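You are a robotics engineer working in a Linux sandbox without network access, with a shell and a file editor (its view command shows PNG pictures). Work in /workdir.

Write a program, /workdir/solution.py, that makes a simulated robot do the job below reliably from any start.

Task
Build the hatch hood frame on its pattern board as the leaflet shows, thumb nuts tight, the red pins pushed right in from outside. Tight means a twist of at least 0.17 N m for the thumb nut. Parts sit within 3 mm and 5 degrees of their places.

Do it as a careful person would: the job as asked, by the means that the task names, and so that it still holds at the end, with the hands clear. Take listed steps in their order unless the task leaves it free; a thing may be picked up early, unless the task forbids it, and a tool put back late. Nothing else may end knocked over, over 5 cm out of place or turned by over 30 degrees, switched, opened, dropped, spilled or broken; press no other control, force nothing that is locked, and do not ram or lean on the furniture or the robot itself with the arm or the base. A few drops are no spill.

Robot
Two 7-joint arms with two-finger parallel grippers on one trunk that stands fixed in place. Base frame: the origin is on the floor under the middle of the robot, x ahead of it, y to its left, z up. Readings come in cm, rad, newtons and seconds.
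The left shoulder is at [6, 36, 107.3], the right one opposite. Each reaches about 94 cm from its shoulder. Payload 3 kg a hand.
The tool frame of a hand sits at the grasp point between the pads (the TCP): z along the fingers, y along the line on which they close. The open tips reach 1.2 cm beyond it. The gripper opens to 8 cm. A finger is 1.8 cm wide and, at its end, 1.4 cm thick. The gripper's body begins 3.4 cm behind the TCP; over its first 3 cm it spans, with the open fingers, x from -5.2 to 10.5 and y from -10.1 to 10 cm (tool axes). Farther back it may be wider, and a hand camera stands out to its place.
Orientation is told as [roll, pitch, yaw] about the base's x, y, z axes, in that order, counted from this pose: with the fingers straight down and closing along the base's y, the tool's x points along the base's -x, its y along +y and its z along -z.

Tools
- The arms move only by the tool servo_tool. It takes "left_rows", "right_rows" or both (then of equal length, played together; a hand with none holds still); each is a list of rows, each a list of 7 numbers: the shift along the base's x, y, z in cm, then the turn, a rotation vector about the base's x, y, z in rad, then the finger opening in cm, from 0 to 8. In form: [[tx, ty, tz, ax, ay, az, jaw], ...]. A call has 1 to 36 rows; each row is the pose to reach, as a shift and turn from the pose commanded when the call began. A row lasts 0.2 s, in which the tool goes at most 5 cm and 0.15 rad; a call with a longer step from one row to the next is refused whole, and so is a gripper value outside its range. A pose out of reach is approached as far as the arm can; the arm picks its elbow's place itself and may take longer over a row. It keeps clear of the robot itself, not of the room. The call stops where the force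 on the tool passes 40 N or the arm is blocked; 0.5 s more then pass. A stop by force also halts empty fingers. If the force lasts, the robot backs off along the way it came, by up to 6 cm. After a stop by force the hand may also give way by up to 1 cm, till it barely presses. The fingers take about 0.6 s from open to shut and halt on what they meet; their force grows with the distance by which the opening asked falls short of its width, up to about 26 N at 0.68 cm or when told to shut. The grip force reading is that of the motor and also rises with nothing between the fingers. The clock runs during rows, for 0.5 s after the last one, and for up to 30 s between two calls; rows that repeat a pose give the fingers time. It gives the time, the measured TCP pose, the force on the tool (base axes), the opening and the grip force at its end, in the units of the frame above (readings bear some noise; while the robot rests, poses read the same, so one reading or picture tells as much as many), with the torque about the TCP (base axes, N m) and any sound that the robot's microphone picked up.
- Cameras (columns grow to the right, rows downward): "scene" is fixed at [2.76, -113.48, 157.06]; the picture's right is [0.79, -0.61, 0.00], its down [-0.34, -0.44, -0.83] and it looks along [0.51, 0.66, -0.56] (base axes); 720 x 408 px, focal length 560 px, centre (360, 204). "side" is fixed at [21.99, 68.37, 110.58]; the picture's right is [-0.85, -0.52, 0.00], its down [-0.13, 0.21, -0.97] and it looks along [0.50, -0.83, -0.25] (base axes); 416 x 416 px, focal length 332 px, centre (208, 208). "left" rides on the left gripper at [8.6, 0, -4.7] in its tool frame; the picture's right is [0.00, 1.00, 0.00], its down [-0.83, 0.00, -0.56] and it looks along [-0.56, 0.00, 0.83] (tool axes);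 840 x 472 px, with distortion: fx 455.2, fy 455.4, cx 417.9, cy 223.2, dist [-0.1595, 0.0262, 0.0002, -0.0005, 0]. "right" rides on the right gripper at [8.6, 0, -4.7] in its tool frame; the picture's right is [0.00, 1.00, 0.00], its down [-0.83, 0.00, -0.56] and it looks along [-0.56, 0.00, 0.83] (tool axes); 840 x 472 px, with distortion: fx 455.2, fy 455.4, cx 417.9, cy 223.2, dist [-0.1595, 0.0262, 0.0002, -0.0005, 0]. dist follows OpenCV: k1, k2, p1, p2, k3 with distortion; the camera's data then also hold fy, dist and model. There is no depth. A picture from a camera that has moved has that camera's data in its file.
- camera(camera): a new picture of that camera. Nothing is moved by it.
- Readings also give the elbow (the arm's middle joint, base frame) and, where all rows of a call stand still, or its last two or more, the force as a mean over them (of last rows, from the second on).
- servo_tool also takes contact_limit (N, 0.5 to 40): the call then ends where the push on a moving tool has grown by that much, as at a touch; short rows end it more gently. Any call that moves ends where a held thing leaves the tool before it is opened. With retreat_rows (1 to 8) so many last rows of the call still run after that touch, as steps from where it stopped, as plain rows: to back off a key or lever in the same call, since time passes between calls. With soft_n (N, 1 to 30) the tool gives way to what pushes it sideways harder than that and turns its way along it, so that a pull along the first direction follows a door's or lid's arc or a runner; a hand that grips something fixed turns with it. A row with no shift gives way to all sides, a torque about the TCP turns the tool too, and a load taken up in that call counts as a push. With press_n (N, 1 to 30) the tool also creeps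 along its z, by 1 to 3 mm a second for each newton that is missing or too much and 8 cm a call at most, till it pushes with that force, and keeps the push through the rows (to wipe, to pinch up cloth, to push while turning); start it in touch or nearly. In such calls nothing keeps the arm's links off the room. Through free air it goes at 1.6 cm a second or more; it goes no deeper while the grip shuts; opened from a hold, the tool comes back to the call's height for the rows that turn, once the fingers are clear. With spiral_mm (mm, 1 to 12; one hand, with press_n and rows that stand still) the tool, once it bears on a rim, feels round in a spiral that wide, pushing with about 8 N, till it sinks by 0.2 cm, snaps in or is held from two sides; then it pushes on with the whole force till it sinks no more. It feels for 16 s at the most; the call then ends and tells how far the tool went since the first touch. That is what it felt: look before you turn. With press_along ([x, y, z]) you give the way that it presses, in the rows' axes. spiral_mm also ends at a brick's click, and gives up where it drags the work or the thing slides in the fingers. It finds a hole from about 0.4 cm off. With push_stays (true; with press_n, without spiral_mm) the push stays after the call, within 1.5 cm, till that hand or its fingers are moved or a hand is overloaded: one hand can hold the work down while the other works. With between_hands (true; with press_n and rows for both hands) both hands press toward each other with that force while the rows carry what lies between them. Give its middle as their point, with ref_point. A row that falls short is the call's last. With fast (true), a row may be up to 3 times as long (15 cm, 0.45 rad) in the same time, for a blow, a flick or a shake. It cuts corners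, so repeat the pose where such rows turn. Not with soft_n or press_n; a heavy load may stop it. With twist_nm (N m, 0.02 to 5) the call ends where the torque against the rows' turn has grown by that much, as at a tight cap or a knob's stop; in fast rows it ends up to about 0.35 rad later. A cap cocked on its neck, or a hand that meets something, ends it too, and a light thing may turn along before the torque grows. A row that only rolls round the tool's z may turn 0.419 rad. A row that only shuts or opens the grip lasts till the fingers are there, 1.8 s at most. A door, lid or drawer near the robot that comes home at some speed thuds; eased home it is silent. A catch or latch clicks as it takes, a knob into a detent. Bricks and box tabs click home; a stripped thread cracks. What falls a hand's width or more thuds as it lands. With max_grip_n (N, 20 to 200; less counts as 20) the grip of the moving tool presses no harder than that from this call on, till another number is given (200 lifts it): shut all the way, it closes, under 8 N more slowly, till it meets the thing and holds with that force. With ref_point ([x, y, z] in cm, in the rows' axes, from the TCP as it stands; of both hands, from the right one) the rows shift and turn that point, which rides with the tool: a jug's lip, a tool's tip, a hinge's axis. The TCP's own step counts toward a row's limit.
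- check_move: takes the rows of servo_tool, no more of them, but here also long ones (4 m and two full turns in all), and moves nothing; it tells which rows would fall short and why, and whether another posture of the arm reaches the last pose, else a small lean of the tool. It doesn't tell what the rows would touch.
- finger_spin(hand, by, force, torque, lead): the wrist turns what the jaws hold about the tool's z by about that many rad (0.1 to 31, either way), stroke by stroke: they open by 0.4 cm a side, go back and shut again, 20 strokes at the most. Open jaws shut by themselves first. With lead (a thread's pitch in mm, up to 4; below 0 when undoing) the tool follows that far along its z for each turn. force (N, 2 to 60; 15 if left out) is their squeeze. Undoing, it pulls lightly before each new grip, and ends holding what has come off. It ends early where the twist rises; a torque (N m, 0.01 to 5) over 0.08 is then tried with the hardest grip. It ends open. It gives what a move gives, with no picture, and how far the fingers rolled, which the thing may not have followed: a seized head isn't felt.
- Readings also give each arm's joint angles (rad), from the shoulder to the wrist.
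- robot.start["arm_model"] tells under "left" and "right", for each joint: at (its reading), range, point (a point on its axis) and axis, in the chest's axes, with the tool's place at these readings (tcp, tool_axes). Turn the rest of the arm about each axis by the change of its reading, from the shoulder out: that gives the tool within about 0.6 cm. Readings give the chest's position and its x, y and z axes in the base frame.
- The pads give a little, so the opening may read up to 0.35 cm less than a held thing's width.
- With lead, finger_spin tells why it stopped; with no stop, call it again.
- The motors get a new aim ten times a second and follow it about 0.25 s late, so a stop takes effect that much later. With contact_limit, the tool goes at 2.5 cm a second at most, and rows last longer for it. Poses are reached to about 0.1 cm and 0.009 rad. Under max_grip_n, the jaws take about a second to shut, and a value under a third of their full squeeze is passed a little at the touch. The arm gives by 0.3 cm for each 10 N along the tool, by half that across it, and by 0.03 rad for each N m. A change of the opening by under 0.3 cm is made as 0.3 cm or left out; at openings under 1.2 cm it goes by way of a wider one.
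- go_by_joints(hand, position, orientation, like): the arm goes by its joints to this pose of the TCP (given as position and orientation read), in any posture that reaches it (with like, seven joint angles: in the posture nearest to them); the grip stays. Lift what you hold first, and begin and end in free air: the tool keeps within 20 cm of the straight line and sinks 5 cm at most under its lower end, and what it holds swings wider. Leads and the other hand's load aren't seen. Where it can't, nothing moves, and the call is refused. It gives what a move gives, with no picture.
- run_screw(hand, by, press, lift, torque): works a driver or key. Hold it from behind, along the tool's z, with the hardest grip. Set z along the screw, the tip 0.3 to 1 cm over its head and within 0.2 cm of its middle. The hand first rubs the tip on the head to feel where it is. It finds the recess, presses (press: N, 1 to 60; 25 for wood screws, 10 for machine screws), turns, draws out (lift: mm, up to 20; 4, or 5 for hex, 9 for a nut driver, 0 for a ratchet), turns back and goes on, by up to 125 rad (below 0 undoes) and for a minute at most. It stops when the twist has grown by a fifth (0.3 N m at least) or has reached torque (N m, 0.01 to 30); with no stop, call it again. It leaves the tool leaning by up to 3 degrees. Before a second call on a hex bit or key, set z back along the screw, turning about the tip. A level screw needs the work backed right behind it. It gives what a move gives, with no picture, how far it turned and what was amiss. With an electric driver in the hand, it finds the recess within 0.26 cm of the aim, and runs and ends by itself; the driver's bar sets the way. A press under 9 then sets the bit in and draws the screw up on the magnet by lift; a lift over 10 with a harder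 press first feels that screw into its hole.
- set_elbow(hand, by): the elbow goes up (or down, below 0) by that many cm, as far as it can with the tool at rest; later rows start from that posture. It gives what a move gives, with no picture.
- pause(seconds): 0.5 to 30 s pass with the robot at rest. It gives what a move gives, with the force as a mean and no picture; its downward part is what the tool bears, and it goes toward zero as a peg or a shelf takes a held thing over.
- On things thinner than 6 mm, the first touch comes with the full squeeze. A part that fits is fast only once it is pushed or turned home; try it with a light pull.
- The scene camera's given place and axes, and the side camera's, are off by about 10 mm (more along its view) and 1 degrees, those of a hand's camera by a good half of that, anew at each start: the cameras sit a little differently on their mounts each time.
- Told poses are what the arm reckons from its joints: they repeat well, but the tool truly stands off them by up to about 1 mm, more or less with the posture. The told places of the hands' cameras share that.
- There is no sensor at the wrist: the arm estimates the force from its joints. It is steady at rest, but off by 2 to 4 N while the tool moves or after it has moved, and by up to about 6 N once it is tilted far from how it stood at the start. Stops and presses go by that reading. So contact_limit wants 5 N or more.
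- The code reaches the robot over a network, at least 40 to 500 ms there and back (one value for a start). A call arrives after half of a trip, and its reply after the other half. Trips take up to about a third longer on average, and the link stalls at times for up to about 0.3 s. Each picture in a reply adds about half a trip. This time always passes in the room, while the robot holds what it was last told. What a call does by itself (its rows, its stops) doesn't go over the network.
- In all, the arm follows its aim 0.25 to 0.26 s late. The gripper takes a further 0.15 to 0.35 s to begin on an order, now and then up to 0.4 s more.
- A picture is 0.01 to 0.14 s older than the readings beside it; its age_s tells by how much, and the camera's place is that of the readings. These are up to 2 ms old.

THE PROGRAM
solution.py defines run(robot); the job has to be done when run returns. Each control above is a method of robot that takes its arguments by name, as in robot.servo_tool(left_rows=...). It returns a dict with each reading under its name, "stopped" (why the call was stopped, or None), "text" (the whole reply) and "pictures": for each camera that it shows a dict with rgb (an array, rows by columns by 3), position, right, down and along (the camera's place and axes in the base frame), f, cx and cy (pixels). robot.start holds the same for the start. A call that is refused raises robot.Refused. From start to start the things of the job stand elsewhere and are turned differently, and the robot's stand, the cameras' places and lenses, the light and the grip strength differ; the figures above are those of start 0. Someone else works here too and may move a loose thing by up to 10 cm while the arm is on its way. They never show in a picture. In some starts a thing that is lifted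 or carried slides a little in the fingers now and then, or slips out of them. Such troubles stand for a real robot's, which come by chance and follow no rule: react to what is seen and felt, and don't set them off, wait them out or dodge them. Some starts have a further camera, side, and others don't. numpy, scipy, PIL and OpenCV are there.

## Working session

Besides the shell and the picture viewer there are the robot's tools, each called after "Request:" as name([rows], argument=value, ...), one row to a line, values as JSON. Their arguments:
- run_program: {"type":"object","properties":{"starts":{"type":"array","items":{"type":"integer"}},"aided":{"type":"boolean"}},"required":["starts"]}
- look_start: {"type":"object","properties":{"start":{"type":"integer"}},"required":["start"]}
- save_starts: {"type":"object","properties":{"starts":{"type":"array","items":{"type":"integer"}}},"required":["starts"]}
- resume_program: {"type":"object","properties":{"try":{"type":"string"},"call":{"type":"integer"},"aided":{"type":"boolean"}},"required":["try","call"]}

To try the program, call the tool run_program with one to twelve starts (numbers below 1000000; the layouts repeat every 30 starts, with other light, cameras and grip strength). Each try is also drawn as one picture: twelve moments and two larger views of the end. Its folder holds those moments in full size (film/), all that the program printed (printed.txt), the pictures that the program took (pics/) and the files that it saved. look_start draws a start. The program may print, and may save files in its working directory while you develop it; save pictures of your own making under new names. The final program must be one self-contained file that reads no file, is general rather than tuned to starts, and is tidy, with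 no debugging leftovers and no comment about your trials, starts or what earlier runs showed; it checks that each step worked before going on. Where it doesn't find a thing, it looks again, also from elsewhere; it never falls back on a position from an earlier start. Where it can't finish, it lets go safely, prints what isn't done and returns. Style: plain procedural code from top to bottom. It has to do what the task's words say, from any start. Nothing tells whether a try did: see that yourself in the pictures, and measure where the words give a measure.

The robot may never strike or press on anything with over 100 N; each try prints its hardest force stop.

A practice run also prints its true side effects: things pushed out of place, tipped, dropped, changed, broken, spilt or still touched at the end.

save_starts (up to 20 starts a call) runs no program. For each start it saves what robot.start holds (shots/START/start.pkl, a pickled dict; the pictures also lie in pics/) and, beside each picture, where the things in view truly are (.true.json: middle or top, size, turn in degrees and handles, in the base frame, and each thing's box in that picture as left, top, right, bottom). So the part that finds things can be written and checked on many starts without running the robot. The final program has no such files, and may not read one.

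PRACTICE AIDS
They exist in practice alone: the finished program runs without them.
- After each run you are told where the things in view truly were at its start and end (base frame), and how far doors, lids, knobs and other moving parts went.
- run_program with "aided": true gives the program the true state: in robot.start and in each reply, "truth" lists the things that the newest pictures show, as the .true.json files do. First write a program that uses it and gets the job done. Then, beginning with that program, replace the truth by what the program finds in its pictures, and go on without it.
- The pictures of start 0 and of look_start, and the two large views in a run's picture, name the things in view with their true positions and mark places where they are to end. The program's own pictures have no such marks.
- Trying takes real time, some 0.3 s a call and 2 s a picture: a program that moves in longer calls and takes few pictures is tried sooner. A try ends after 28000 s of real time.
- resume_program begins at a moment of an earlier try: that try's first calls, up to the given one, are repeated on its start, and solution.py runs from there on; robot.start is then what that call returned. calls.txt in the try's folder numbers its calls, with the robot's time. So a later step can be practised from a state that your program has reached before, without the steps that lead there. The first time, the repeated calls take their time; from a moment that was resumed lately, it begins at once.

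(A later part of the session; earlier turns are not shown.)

```bash
cd /workdir && cat src/6_planning.py && cat build.py devkit.py exp/common.py exp/e3.py lib.py simworld.py
```

```text
# ---------------------------------------------------------------- choosing grips
# A grip holds the hand's pose in the part's frame, the width between the fingers, a cost, and its
# use: to "fit" the part under the hand's own camera, to fit it "watched" by the other hand's
# camera, only to "shift" it to a better place, or only to "drag" it there.

def grip(point, width, use, yaw, pitch, roll=0.0, cost=0.0, tips=True, play=1.2):
    """With tips, the point gives the height of the lower corner of the finger tips."""
    pose = flat(*point, yaw) @ rigid(turn=roll * X) @ rigid(turn=pitch * Y) @ FINGERS_DOWN
    if tips:
        pose = shifted(pose, (1.2 * np.cos(pitch) + 0.9 * abs(np.sin(pitch))) * Z - 0.6 * pose[:3, 2] * (1, 1, 0))
    cost += 2 * (pitch ** 2 + roll ** 2) + 1.5 * (use == "watched") + 1.5 * (1.2 - play)
    return {"pose": pose, "width": width, "opening": width + play, "use": use, "cost": cost}


def grips_for(kind):
    pitches, found = np.arange(-6, 7) / 10, []
    for yaw, toward_camera in ((0.0, -1), (pi, 1)):
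        if kind == "pad":
            found += [grip((toward_camera * x, 0, 0.2), 3.6, "fit" if 0 <= x <= 2.5 and pitch > -0.45 else "shift", yaw, pitch, cost=0.2 * abs(x), play=play)
                      for x in (0, 2.5, -3, 5, -5) for pitch in pitches[::2] for play in (1.2, 0.6)]
            found += [grip((s * 8.3, 0, PAD_THICKNESS + 0.1), 0.5, "drag", yaw + pi / 2, pitch, cost=1.0)
                      for s in SIGNS for pitch in (-0.45, -0.3, 0.3, 0.45)]
        if kind == "batten":
            found += [grip((toward_camera * x, 0, 0.2), 2.0, "fit" if 4 <= x <= 6 and pitch > -0.35 else "shift", yaw, pitch, cost=0.2 * abs(x - 4.5), play=play)
                      for x in (4.5, 6, 0, -4.5, 9, -9) for pitch in pitches[::2] for play in (1.2, 0.6)]
        if kind == "mount":
            found += [grip((FORK_OFFSET, 0, 0.9), 2 * FORK_HALF_WIDTH, "fit" if yaw == 0 and pitch > -0.45 else "watched", yaw, pitch)
                      for pitch in np.arange(-5, 10) / 10]
            found += [grip((FORK_OFFSET, 0, 1.3), 2.72, "shift", yaw + pi / 2, pitch, cost=0.5) for pitch in np.arange(-5, 10) / 10]
        if kind == "pin":
            found += [grip((-1.75, 0, 0.12 - PIN_RADIUS), 2 * PIN_RADIUS, "fit" if yaw and pitch > 0 else "shift", yaw, pitch)
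                      for pitch in np.arange(-3, 8) / 10]
            found += [grip((-0.09, 0, 0.12 - PIN_RADIUS), 4.93, "shift", yaw + pi / 2, pitch, cost=1.5, play=0.8) for pitch in pitches[2::2]]
        if kind == "bow":
            found += [grip((0, y, BOW_HEIGHT), 2.18, "watched", yaw + pi / 2, pitch, roll, 0.2 * abs(y), tips=False)
                      for y in (0, 2.75, -2.75) for pitch in (0, 0.15, -0.15, 0.3) for roll in np.arange(-5, 6) / 10
                      if y or abs(roll) < 0.25]
    if kind == "nut":
        found = [grip((0, 0, 1.9), 2.3, "fit", yaw, pitch, cost=8 * abs(pitch), tips=False)
                 for yaw in np.arange(16) * pi / 8 for pitch in (0, 0.25, -0.25, 0.35, -0.35)]
    return found


GRIPS = {kind: grips_for(kind) for kind in ("pad", "mount", "nut", "bow", "pin", "batten")}


def backed_off(pose, by=4.5):
    return pose @ rigid(-by * Z)


def strain(hand, pose, opening, points, way):
    """What it costs to have the open hand at this pose and to shift it by way; infinite if that can't be done."""
    if not (reachable(hand, pose) and reachable(hand, shifted(pose, way)) and reachable(hand, backed_off(pose))):
        return np.inf
    least = np.inf
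    for other in (pose, shifted(pose, way), backed_off(pose)):
        least = min(least, room(hand, other, opening, points))
        if least < 0:
            return np.inf
    _, wrist, span, _, bend = posture(hand, pose)
    return max(0.0, 0.8 - least) + 0.01 * span + 0.12 * max(0.0, span - 68) ** 2 + max(0.0, 0.3 - bend) + wrist[2, 1] ** 2 / 2


def usable_grips(kind, place, pairs, surroundings):
    """The cost of each of these pairs of hand and grip number that is possible with the part at this place."""
    points = np.vstack([surroundings, transform(place["pose"], CLOUDS[kind])])
    grips = GRIPS[kind]
    costs = {(hand, k): grips[k]["cost"] / 2 + strain(hand, place["pose"] @ grips[k]["pose"], grips[k]["opening"], points, place["way"])
             for hand, k in pairs}
    return {pair: cost for pair, cost in costs.items() if cost < np.inf}


def lies_free(kind, pose, points, margin):
    """Whether a part at this pose keeps the margin from all that stands higher than its bottom."""
    solids = placed(pose, SHAPES[kind])["solids"]
    return gap(solids, points[points[:, 2] > lowest(solids) + 0.25]) > margin


def plan(part, goals, stops=()):
    """The cheapest move of a part: to one of the goals, or with stops to one from which a goal can be reached.

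    A goal or stop holds a pose and the way from there to where the part is free. Returns the
    cost, the hand, the grip and the goal or stop.
    """
    kind, grips = part["kind"], GRIPS[part["kind"]]
    points = np.vstack([transform(thing["pose"], CLOUDS[thing["kind"]]) for thing in things if thing is not part])
    pairs = list(itertools.product(HANDS, range(len(grips))))
    fitting = [pair for pair in pairs if grips[pair[1]]["use"] in ("fit", "watched")]
    taking = usable_grips(kind, {"pose": part["pose"], "way": 3 * Z}, pairs if stops else fitting, points)
    options = []
    if not stops:
        options = [(taking[pair] + cost, pair, goal) for goal in goals for pair, cost in usable_grips(kind, goal, taking, points).items()]
    elif taking:
        ending = {}
        for goal in goals:
            for pair, cost in usable_grips(kind, goal, fitting, points).items():
                ending[pair] = min(cost, ending.get(pair, np.inf))
        for stop in stops:
            if stop.get("seat") or lies_free(kind, stop["pose"], points, 0.8):
                slides = abs(stop["pose"][2, 3] - part["pose"][2, 3]) < 0.5 and norm(turn_between(part["pose"], stop["pose"])) < 0.5 and all(
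                    lies_free(kind, between_poses(part["pose"], stop["pose"], t), points, 0.3) for t in (0.3, 0.5, 0.7))
                movers = [pair for pair in sorted(taking, key=taking.get) if slides or grips[pair[1]]["use"] != "drag"]
                arriving = usable_grips(kind, stop, movers[:10], points)
                leaving = usable_grips(kind, stop, sorted(ending, key=ending.get)[:12] if arriving else [], points)
                onward = min([cost + ending[pair] for pair, cost in leaving.items()], default=np.inf)
                options += [(2 + taking[pair] + cost + onward, pair, stop) for pair, cost in arriving.items() if leaving]
    if not options:
        return np.inf, None, None, None
    cost, (hand, k), goal = min(options, key=lambda option: option[0])
    return cost, hand, grips[k], goal


def resting_places(kind):
    """Places on the board and beside it where a part can be put down to be taken anew."""
    on_board = [(-2, y, 0) for y in (0, 4)]
    if kind in ("pad", "batten"):
        beside, yaws = [(x, y) for x in (-4, 0, 4) for y in (20, 22, -24, -30)], [0, pi]
    else:
        beside, yaws = [(-18.5, y) for y in (-18, -6, 4, 14)] + [(-6, -26)], np.arange(1 if kind == "nut" else 8) * pi / 4
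    middle = {"mount": 2.7 * X, "pin": -PIN_RADIUS * Z}.get(kind, 0 * X)
    return [{"pose": bench["board"] @ flat(*spot, yaw) @ rigid(-middle), "way": 2 * Z}
            for spot in on_board + [(x, y, -BOARD_THICKNESS) for x, y in beside] for yaw in yaws]
import sys,glob
src=''.join(open(f).read() for f in sorted(glob.glob('/workdir/src/[0-9]*.py')))
if len(sys.argv)>1:
    src=src.replace('def run(robot):','def real_run(robot):')+open('/workdir/devkit.py').read()+''.join(open(f).read() for f in sys.argv[1:])
open('/workdir/solution.py','w').write(src)
compile(src,'solution.py','exec'); print(len(src.splitlines()),'lines')

# ======== development harness ========
import pickle as _pickle, time as _time
np.set_printoptions(suppress=True,linewidth=200,precision=3)
def p6(T): return np.r_[T[:3,3],Rotation.from_matrix(T[:3,:3]).as_euler('xyz')]
class Recorder:
    def __init__(s,robot): s._r=robot; s.start=robot.start; s.Refused=robot.Refused; s.log=[('start',{},s._slim(robot.start))]
    def _slim(s,r):
        r=dict(r); r['pictures']={k:{**v,'rgb':None} for k,v in r.get('pictures',{}).items()}; return r
    def __getattr__(s,name):
        f=getattr(s._r,name)
        def g(**kw):
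            try: r=f(**kw)
            except s.Refused as e:
                s.log.append((name,kw,str(e))); raise
            s.log.append((name,kw,s._slim(r))); return r
        return g
    def save(s): _pickle.dump(s.log,open('log.pkl','wb'))
def run(robot):
    rec=Recorder(robot)
    try: dev_run(rec)
    finally: rec.save()
def dev_begin(robot):
    rig.update(robot=robot,readings=dict(robot.start),opening={h:8.0 for h in HANDS},held={h:None for h in HANDS},
               camera_error={h:np.eye(4) for h in HANDS},camera_offsets={h:[] for h in HANDS})
    rig['pose']={h:read_pose(h) for h in HANDS}
    bench['top']=74.0
def dev_run(robot):
    dev_begin(robot); t0=_time.time()
    V=[]
    def shot(h,T):
        if not reachable(h,T): print('unreachable',h,p6(T),posture(h,T)[2:]); return
        s=move(h,T,step=3.5); raise_elbow(h); v=look(h); V.append(v); print(h,p6(T),s,round(_time.time()-t0,1),rig['readings']['time_s'])
    move('left',shifted(tool('left'),(108-tool('left')[2,3])*Z),hand_pose((42,41,107)))
    move('right',shifted(tool('right'),(108-tool('right')[2,3])*Z))
    shot('right',viewpoint((75,-14,75),38,0,(0,0.3,0)))
    found=search(SHAPES['board'],V,((60,95),(-40,15)),75.2,np.arange(-0.3,0.31,0.02),1,scale=3)
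    print(p6(found[0][0]),found[0][1],_time.time()-t0)
    B=found[0][0]; c=B[:3,3]
    for h,s in (('right',1),('left',-1)):
        for off,d,yaw,lean in [((-3,0,0),27,0,(0,-0.15,0)),((-4,0,0),25,1.4*s,(0,0,0)),((-4,-4,0),25,2.6*s,(0,-0.15,0)),((-4,0,0),25,-1.2*s,(0.2*-s,0,0)),((-6,-2*s,0),20,0,(0,0.35,0))]:
            shot(h,viewpoint(c+off,d,yaw,lean))
        if h=='right':
            for t in [(-16,-18),(-14,-38),(6,-36),(6,-24)]:
                shot(h,viewpoint(c+(*t,-1),25,0,(0,0.3 if t[0]<0 else 0.1,0)))
            move(h,hand_pose((42,-41,107)))
        else:
            move(h,shifted(tool(h),(102-tool(h)[2,3])*Z))
            for t,yaw,lean in [((-14,18),0,0.3),((2,20),0,0.2),((-4,38),0,0.1),((-2,36),-1.2,0.0)]:
                shot(h,viewpoint(c+(*t,-1),33 if t[1]<30 else 39,yaw,(0,lean,0)))
    print(calibrate(V[:6]+V[10:15],B),rig['camera_error'],_time.time()-t0)
    _pickle.dump([{**v,'image':None,'gradients':None} for v in V],open('views.pkl','wb'))
import glob,pickle
for f in sorted(glob.glob('/workdir/src/[0-9]*.py')):
    exec(compile(open(f).read(),f,'exec'))
np.set_printoptions(suppress=True,linewidth=200,precision=3)
from mont import mont
def overlay(view,body,pose,zoom=2,pad=15,blockers=(),crop=True,col=(0,255,0),im=None):
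    P,_=visible_edges(view,body,pose,blockers); uv=project(view,transform(inv(view['eye'])@pose,P))
    img=np.clip(view['image'],0,255).astype(np.uint8)[...,::-1]
    lo,hi=np.array([0,0]),np.array(img.shape[1::-1])
    if crop and len(uv): lo=np.maximum(uv.min(0)-pad,0).astype(int); hi=np.minimum(uv.max(0)+pad,hi).astype(int)
    if im is None: im=cv2.resize(img[lo[1]:hi[1],lo[0]:hi[0]],None,fx=zoom,fy=zoom,interpolation=cv2.INTER_CUBIC)
    for u in (uv-lo+.5)*zoom-.5: cv2.circle(im,(int(u[0]*16),int(u[1]*16)),14,col,-1,cv2.LINE_AA,4)
    return im
def p6(T): return np.r_[T[:3,3],Rotation.from_matrix(T[:3,:3]).as_euler('xyz')]
def load_views(run):
    from PIL import Image
    V=pickle.load(open(f'/workdir/runs/{run}/views.pkl','rb'))
    files=[f for f in sorted(glob.glob(f'/workdir/runs/{run}/pics/*.png')) if not f.split('/')[-1].startswith('000_')]
    for v,f in zip(V,files):
        v['image']=cv2.GaussianBlur(np.array(Image.open(f).convert('RGB')).astype(np.float32),(0,0),0.7)
        v['gradients']=[cv2.Scharr(v['image'],-1,dx,1-dx,scale=1/32) for dx in (1,0)]
    return V
from lib import *
from truth import truth
import time,sys
def world(s):
    T=truth(s); yb=-16 if s in(0,3,8) else -11
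    things.clear(); bench.update(top=74.0,board=flat(76,yb,75.2))
    def add(k,P): things.append({'kind':k,'pose':P,'built':False})
    add('board',bench['board']); add('rack',flat(74,yb+39.5,74)); add('leaflet',flat(90.2,yb,74.3))
    for t in T:
        c=t['centre']; a=np.radians(t['yaw'])+pi/2
        if t['name']=='teak pad': add('pad',flat(c[0],c[1],74,a))
        if t['name']=='roof batten': add('batten',flat(c[0],c[1],74,a))
        if t['name']=='deck mount': add('mount',flat(c[0],c[1],74,a)@rigid(-2.7*X))
        if t['name']=='quick pin': add('pin',flat(c[0],c[1],74.74,a+pi*np.random.randint(2)))
        if t['name']=='thumb nut': add('nut',flat(c[0],c[1],74))
    for y in (35.9,43.1): add('bow',flat(74,yb+y,74.8,pi/2))
    for p in [(58.5,9),(58.4,14.6),(55.5,4)]: add('nut',flat(p[0],yb+p[1],74))
    return yb
def goals_for(kind):
    B=bench['board']
    if kind=='pad': return [[{'pose':B@flat(0,sy*13,0,a),'way':3.5*Z} for a in (0,pi)] for sy in SIGNS]
    if kind=='mount': return [[{'pose':B@flat(sx*5.8,sy*13,1.2,0 if sx>0 else pi),'way':2.3*Z}] for sx,sy in CORNERS]
    if kind=='nut': return [[{'pose':B@flat(sx*5.8,sy*13,1.7,0),'way':1.8*Z}] for sx,sy in CORNERS]
    if kind=='bow': return [[{'pose':B@flat(sx*11,0,1.7,a),'way':3.3*Z,'seat':1} for a in (0,pi)] for sx in SIGNS]
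    if kind=='pin': return [[{'pose':B@flat(sx*11,sy*13.94,3.4,-sy*pi/2)@rigid(turn=r*X),'way':2.9*sy*Y} for r in np.arange(-0.7,0.71,0.1)] for sx,sy in CORNERS]
    if kind=='batten': return [[{'pose':B@flat(0,k*5.5,1.7+16.09,a),'way':2*Z} for a in (0,pi)] for k in (1,0,-1)]
```

```bash
cd /workdir && cat t8.py t9.py t10.py t7.py truth.py mont.py && ls start0/pics runs/007_start0 runs/007_start0/pics && cat shots/0/*.true.json | head -c 2500
```

```text
from lib import *
from truth import truth
import time,sys
def world(s):
    T=truth(s); yb=-16 if s in(0,3,8) else -11
    things.clear(); bench.update(top=74.0,board=flat(76,yb,75.2))
    def add(k,P): things.append({'kind':k,'pose':P,'built':False})
    add('board',bench['board']); add('rack',flat(74,yb+39.5,74)); add('leaflet',flat(90.2,yb,74.3))
    for t in T:
        c=t['centre']; a=np.radians(t['yaw'])+pi/2
        if t['name']=='teak pad': add('pad',flat(c[0],c[1],74,a))
        if t['name']=='roof batten': add('batten',flat(c[0],c[1],74,a))
        if t['name']=='deck mount': add('mount',flat(c[0],c[1],74,a)@rigid(-2.7*X))
        if t['name']=='quick pin': add('pin',flat(c[0],c[1],74.74,a+pi*np.random.randint(2)))
        if t['name']=='thumb nut': add('nut',flat(c[0],c[1],74))
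    for y in (35.9,43.1): add('bow',flat(74,yb+y,74.8,pi/2))
    for p in [(58.5,9),(58.4,14.6),(55.5,4)]: add('nut',flat(p[0],yb+p[1],74))
    return yb
def goals_for(kind):
    B=bench['board']
    if kind=='pad': return [[{'pose':B@flat(0,sy*13,0,a),'way':3.5*Z} for a in (0,pi)] for sy in SIGNS]
    if kind=='mount': return [[{'pose':B@flat(sx*5.8,sy*13,1.2,0 if sx>0 else pi),'way':2.3*Z}] for sx,sy in CORNERS]
    if kind=='nut': return [[{'pose':B@flat(sx*5.8,sy*13,1.7,0),'way':1.8*Z}] for sx,sy in CORNERS]
    if kind=='bow': return [[{'pose':B@flat(sx*11,0,1.7,a),'way':3.3*Z,'seat':1} for a in (0,pi)] for sx in SIGNS]
    if kind=='pin': return [[{'pose':B@flat(sx*11,sy*13.94,3.4,-sy*pi/2)@rigid(turn=r*X),'way':2.9*sy*Y} for r in np.arange(-0.7,0.71,0.1)] for sx,sy in CORNERS]
    if kind=='batten': return [[{'pose':B@flat(0,k*5.5,1.7+16.09,a),'way':2*Z} for a in (0,pi)] for k in (1,0,-1)]
for s in map(int,sys.argv[1:]):
    world(s); out=[]; t=time.time()
    for kind in ('pad','mount','nut','bow','pin','batten'):
        G=goals_for(kind); o=kind+':'
        for gi,goals in enumerate(G):
            for it in range(3):
                parts=[p for p in things if p['kind']==kind and not p['built']]
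                stops=G[1] if kind=='bow' else resting_places(kind)
                res=[plan(p,goals,[]) for p in parts]
                if min(r[0] for r in res)==np.inf: res=[plan(p,goals,stops) for p in parts]
                k=int(np.argmin([r[0] for r in res])); c,h,g,goal=res[k]
                if h is None: o+=' FAIL'; parts[0]['pose']=goals[0]['pose']; parts[0]['built']=True; break
                parts[k]['pose']=goal['pose']; done=any(goal is x for x in goals)
                o+=' %s%s%.1f'%(h[0].upper() if done else h[0],{'fit':'','watched':'w','shift':'s','drag':'d'}[g['use']],c)
                if done: parts[k]['built']=True; break
        out.append(o)
    print(s,' | '.join(out),'%.0fs'%(time.time()-t),flush=True)
from simworld import *
def why(hand,pose,w,points):
    S=robot_solids(hand,pose,w); po=posture(hand,pose)
    g=[min(gap([s],points),lowest([s])-74) for s in S]
    k=int(np.argmin(g[6:]))+6
    return 'span %.1f roll %.2f bend %.2f fing %.2f body %.2f(#%d)'%(*po[2:],min(g[:6]),g[k],k-6)
if __name__=='__main__':
  for s in (0,2):
    world(s)
    for kind in ('pad','mount','nut','bow'):
        for p,g in zip([p for p in things if p['kind']==kind],goals_for(kind)): p['pose']=g[0]['pose']
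    pts=np.vstack([transform(t['pose'],CLOUDS[t['kind']]) for t in things])
    for gi,h in ((3,'right'),(0,'left')):
        for pitch in (0.5,0.65,0.8):
            g=grip((-1.75, 0, 0.12 - PIN_RADIUS),1.48,0,True,pi,pitch,0,True)
            for r in (0,3,6,9,12):
                G=goals_for('pin')[gi][r]; print(s,gi,h,pitch,round(r*.1-.6,1),why(h,G['pose']@g['pose'],2.7,pts))
from t9 import *
def best(kind,P,pts,uses,way=3*Z,n=3):
    res=[]; pts=np.vstack([pts,transform(P,CLOUDS[kind])])
    for h in HANDS:
        for g in GRIPS[kind]:
            T=P@g['pose']; w=g['opening']
            if g['use'] in uses and reachable(h,T):
                rs=[room(h,x,w,pts) for x in (T,shifted(T,way),backed_off(T))]; res.append((min(rs),h,T,rs,w,[reachable(h,shifted(T,way)),reachable(h,backed_off(T))]))
    res.sort(key=lambda r:-r[0]); print(kind,p6(P),uses,len(res))
    for r,h,T,rs,w,rr in res[:n]: print('   ',np.round(rs,2),rr,h,T[:3,3],'%.2f'%yaw_and_lean(h,T)[0],yaw_and_lean(h,T)[1],why(h,[T,shifted(T,way),backed_off(T)][np.argmin(rs)],w,pts))
def others(p): return np.vstack([transform(t['pose'],CLOUDS[t['kind']]) for t in things if t is not p])
if __name__=='__main__':
    world(2); B=[p for p in things if p['kind']=='pad']; B.sort(key=lambda p:p['pose'][1,3])
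    best('pad',B[0]['pose'],others(B[0]),('fit',)); best('pad',B[0]['pose'],others(B[0]),('shift',)); best('pad',B[0]['pose'],others(B[0]),('drag',))
    best('pad',goals_for('pad')[0][0]['pose'],others(B[0]),('fit',))
    B[0]['pose']=goals_for('pad')[0][0]['pose']; best('pad',B[1]['pose'],others(B[1]),('drag',))
    best('pad',flat(72,-11+22,74),others(B[1]),('drag',));best('pad',flat(72,-11+22,74),others(B[1]),('fit',))
    M=[p for p in things if p['kind']=='mount'][-1]; best('mount',M['pose'],others(M),('fit','watched','shift'))
    for kind in ('pad','mount','nut','bow'):
        for p,g in zip([p for p in things if p['kind']==kind],goals_for(kind)): p['pose']=g[0]['pose']
    for r in (2,4,9,11):
        for gi in (2,3): G=goals_for('pin')[gi][r]; best('pin',G['pose'],others(None),('fit',),G['way'],1)
from lib import *
from truth import truth
import time,sys
names={'pad':'teak pad','mount':'deck mount','pin':'quick pin','batten':'roof batten','nut':'thumb nut','rack':'x'}
cen={'mount':(2.7,0,0),'pin':(-0.1,0,0)}
for s in map(int,sys.argv[1:]):
    V=load_views(f'007_start{s}'); T=truth(s); yb=-16 if s in(0,3,8) else -11
    rig['camera_error']={h:np.eye(4) for h in HANDS}; print(p6(calibrate(V[:6]+V[10:-2],flat(76,yb,75.2))[0]),[p6(rig['camera_error'][h]) for h in HANDS])
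    for v in V: v['eye']=v['told']@rig['camera_error'][v['hand']]
    for kind,n in (('rack',1),('pad',2),('batten',3),('nut',4),('pin',4),('mount',4)):
        t=time.time(); F=candidates(kind,V,((49,107),(yb-52,yb+47)),74.0,3*n+2); out=[]
        for q,P in F[:n+3]:
            c=transform(P,cen.get(kind,(0,0,0))); d=[np.array(x['centre'][:2])-c[:2] for x in T if x['name']==names[kind]]
            d=min(d,key=norm) if d else [9,9]
            out.append('%.2f'%q+(' ok(%.2f,%.2f)'%tuple(d) if norm(d)<.5 else ' [%.1f %.1f]'%tuple(c[:2])))
        print(s,kind,'%.1fs'%(time.time()-t),' | '.join(out))
import json,glob,pickle,numpy as np
def truth(s):
    T={}
    for f in glob.glob(f'shots/{s}/pics/000_*.true.json'):
        for t in json.load(open(f))['things']:
            T[(t['name'],tuple(t['centre']))]=t
    return [T[k] for k in sorted(T)]
if __name__=='__main__':
  for s in range(30):
    st=pickle.load(open(f'shots/{s}/start.pkl','rb'))
    T=truth(s)
    print(s,'L',st['left_position'],st['left_orientation'],'R',st['right_position'],st['right_orientation'],'chest',st['chest position'],list(st['pictures']))
    for n in sorted({t['name'] for t in T}):
        if s<3 or n in('hood bow',):
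            print('   ',n,[(*t['centre'],t['yaw']) for t in T if t['name']==n])
import sys,cv2,numpy as np
def mont(files,out,cols=3,scale=1.0,labels=None):
    ims=[]
    for i,f in enumerate(files):
        im=cv2.imread(f) if isinstance(f,str) else f.copy()
        im=cv2.resize(im,None,fx=scale,fy=scale,interpolation=cv2.INTER_AREA if scale<1 else cv2.INTER_CUBIC)
        t=labels[i] if labels else (f[-30:] if isinstance(f,str) else str(i))
        cv2.putText(im,str(t),(4,16),0,0.5,(0,255,255),1)
        ims.append(im)
    h=max(i.shape[0] for i in ims); w=max(i.shape[1] for i in ims)
    rows=(len(ims)+cols-1)//cols
    M=np.zeros((rows*h,cols*w,3),np.uint8)
    for i,im in enumerate(ims):
        M[i//cols*h:i//cols*h+im.shape[0],i%cols*w:i%cols*w+im.shape[1]]=im
    cv2.imwrite(out,M)
if __name__=='__main__':
    mont(sys.argv[4:],sys.argv[1],int(sys.argv[2]),float(sys.argv[3]))
runs/007_start0:
calls.txt
film
film.png
log.pkl
pics
printed.txt
solution.py
views.pkl

runs/007_start0/pics:
000_left.json
000_left.png
000_right.json
000_right.png
000_scene.json
000_scene.png
000_side.json
000_side.png
005_right.json
005_right.png
008_right.json
008_right.png
010_right.json
010_right.png
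014_right.json
014_right.png
017_right.json
017_right.png
019_right.json
019_right.png
022_right.json
022_right.png
024_right.json
024_right.png
027_right.json
027_right.png
029_right.json
029_right.png
033_left.json
033_left.png
037_left.json
037_left.png
039_left.json
039_left.png
042_left.json
042_left.png
044_left.json
044_left.png

start0/pics:
000_left.json
000_left.png
000_right.json
000_right.png
000_scene.json
000_scene.png
000_side.json
000_side.pngcat: 'shots/0/*.true.json': No such file or directory
```

View /workdir/start0/pics/000_scene.png

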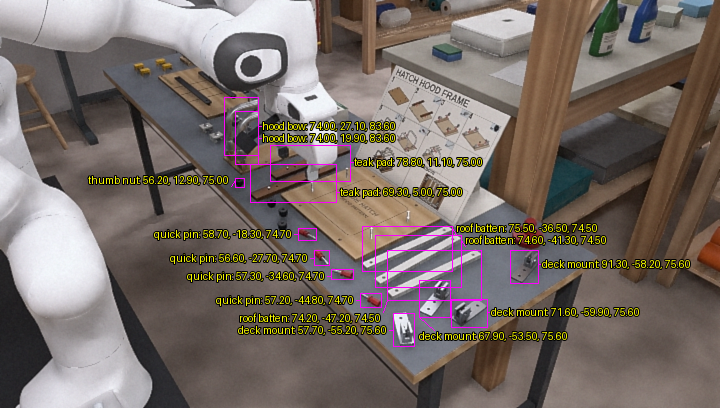

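```bash
cd /workdir && export OMP_NUM_THREADS=1 && ls runs/003_start0/pics runs/004_start0/pics tmp | head -150 && python mont.py tmp/m.png 4 0.55 $(ls runs/007_start2/pics/*.png | grep -v 000_)
```

```text
runs/003_start0/pics:
000_left.json
000_left.png
000_right.json
000_right.png
000_scene.json
000_scene.png
000_side.json
000_side.png
003_right.json
003_right.png
006_right.json
006_right.png
008_right.json
008_right.png
011_right.json
011_right.png
013_right.json
013_right.png
015_right.json
015_right.png

runs/004_start0/pics:
000_left.json
000_left.png
000_right.json
000_right.png
000_scene.json
000_scene.png
000_side.json
000_side.png
004_right.json
004_right.png
006_right.json
006_right.png
009_right.json
009_right.png
011_right.json
011_right.png
014_right.json
014_right.png
016_right.json
016_right.png
019_right.json
019_right.png
021_right.json
021_right.png
024_right.json
024_right.png
026_right.json
026_right.png
029_right.json
029_right.png
031_right.json
031_right.png
034_right.json
034_right.png
036_right.json
036_right.png
039_right.json
039_right.png
041_right.json
041_right.png
044_right.json
044_right.png
046_right.json
046_right.png
048_right.json
048_right.png
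051_right.json
051_right.png
054_right.json
054_right.png
056_right.json
056_right.png
059_right.json
059_right.png
061_right.json
061_right.png
064_right.json
064_right.png
066_right.json
066_right.png
069_right.json
069_right.png
071_right.json
071_right.png
076_left.json
076_left.png
079_left.json
079_left.png
083_left.json
083_left.png
085_left.json
085_left.png
088_left.json
088_left.png
092_left.json
092_left.png
094_left.json
094_left.png
096_left.json
096_left.png
103_left.json
103_left.png
105_left.json
105_left.png
107_left.json
107_left.png
111_left.json
111_left.png
112_right.json
112_right.png

tmp:
X0.pkl
X1.pkl
a.jpg
a.png
a.txt
b.jpg
b.txt
m.png
```

View /workdir/tmp/m.png

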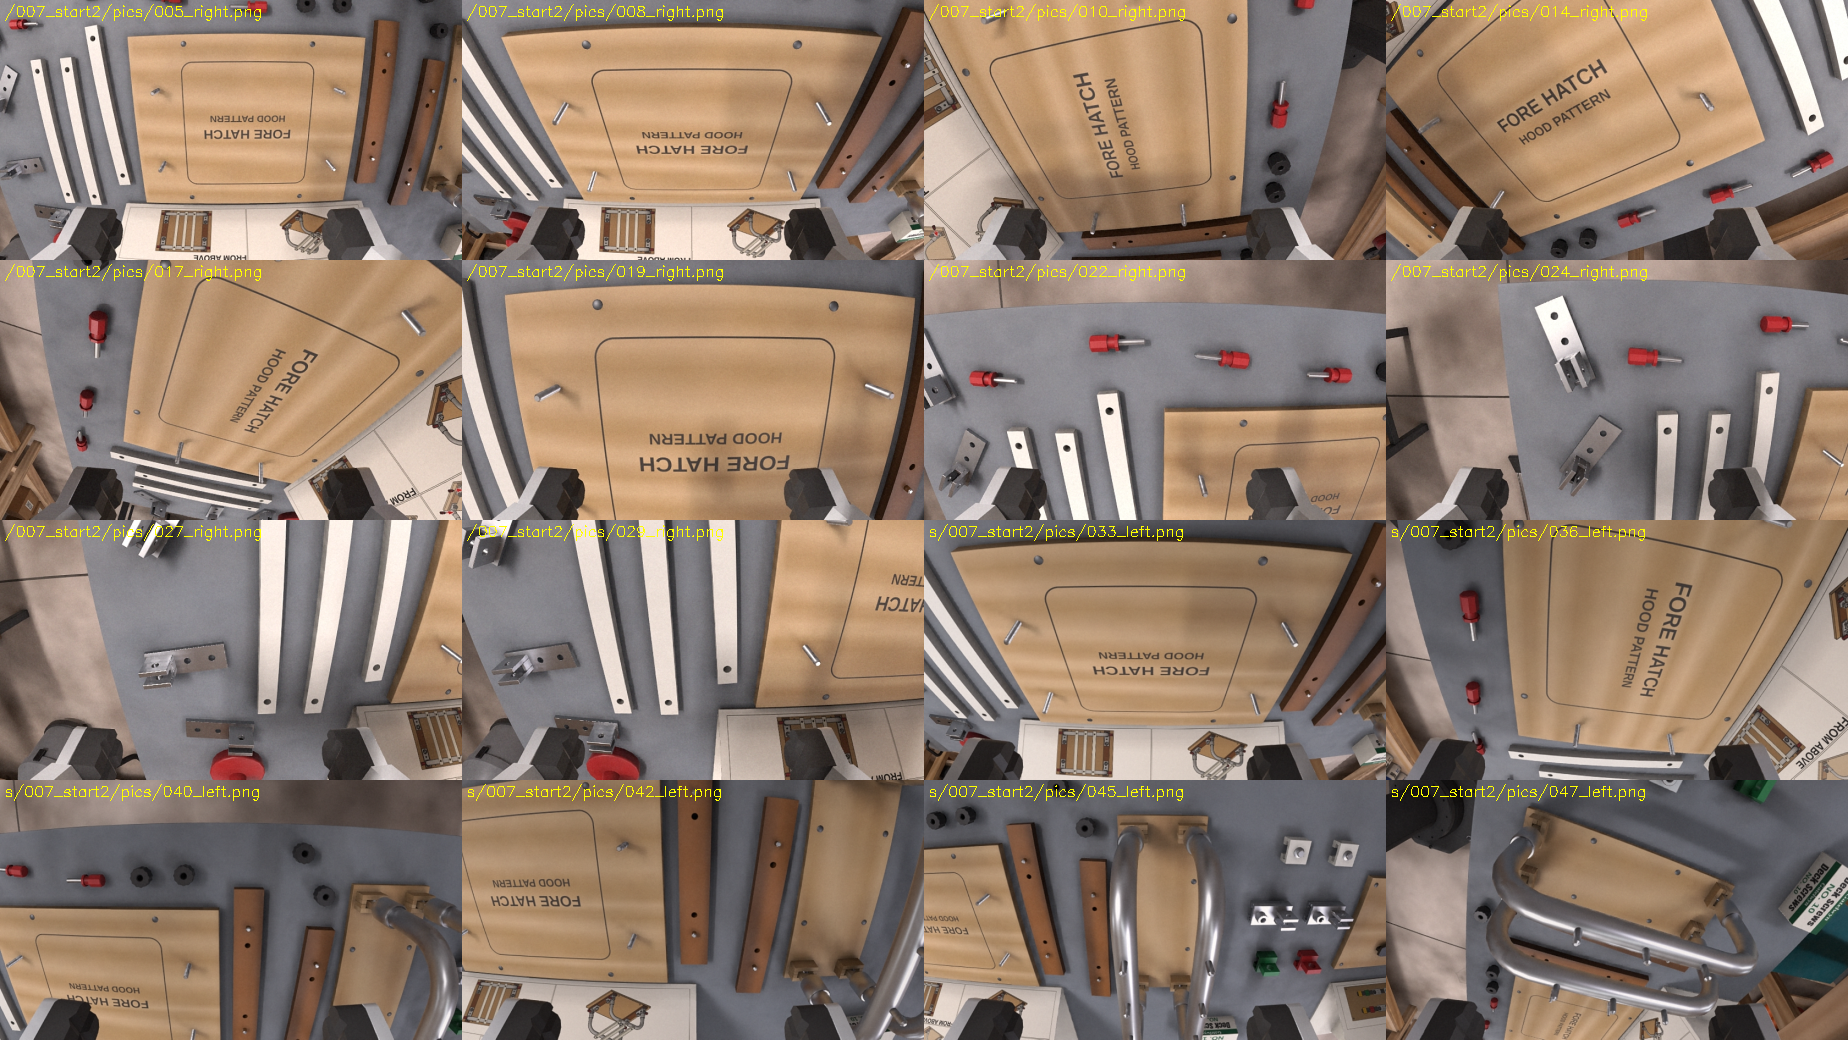

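```bash
cd /workdir && export OMP_NUM_THREADS=1 && python mont.py tmp/m.png 2 1.0 $(ls runs/003_start0/pics/*.png | grep -v 000_)
```

```text
(no output)
```

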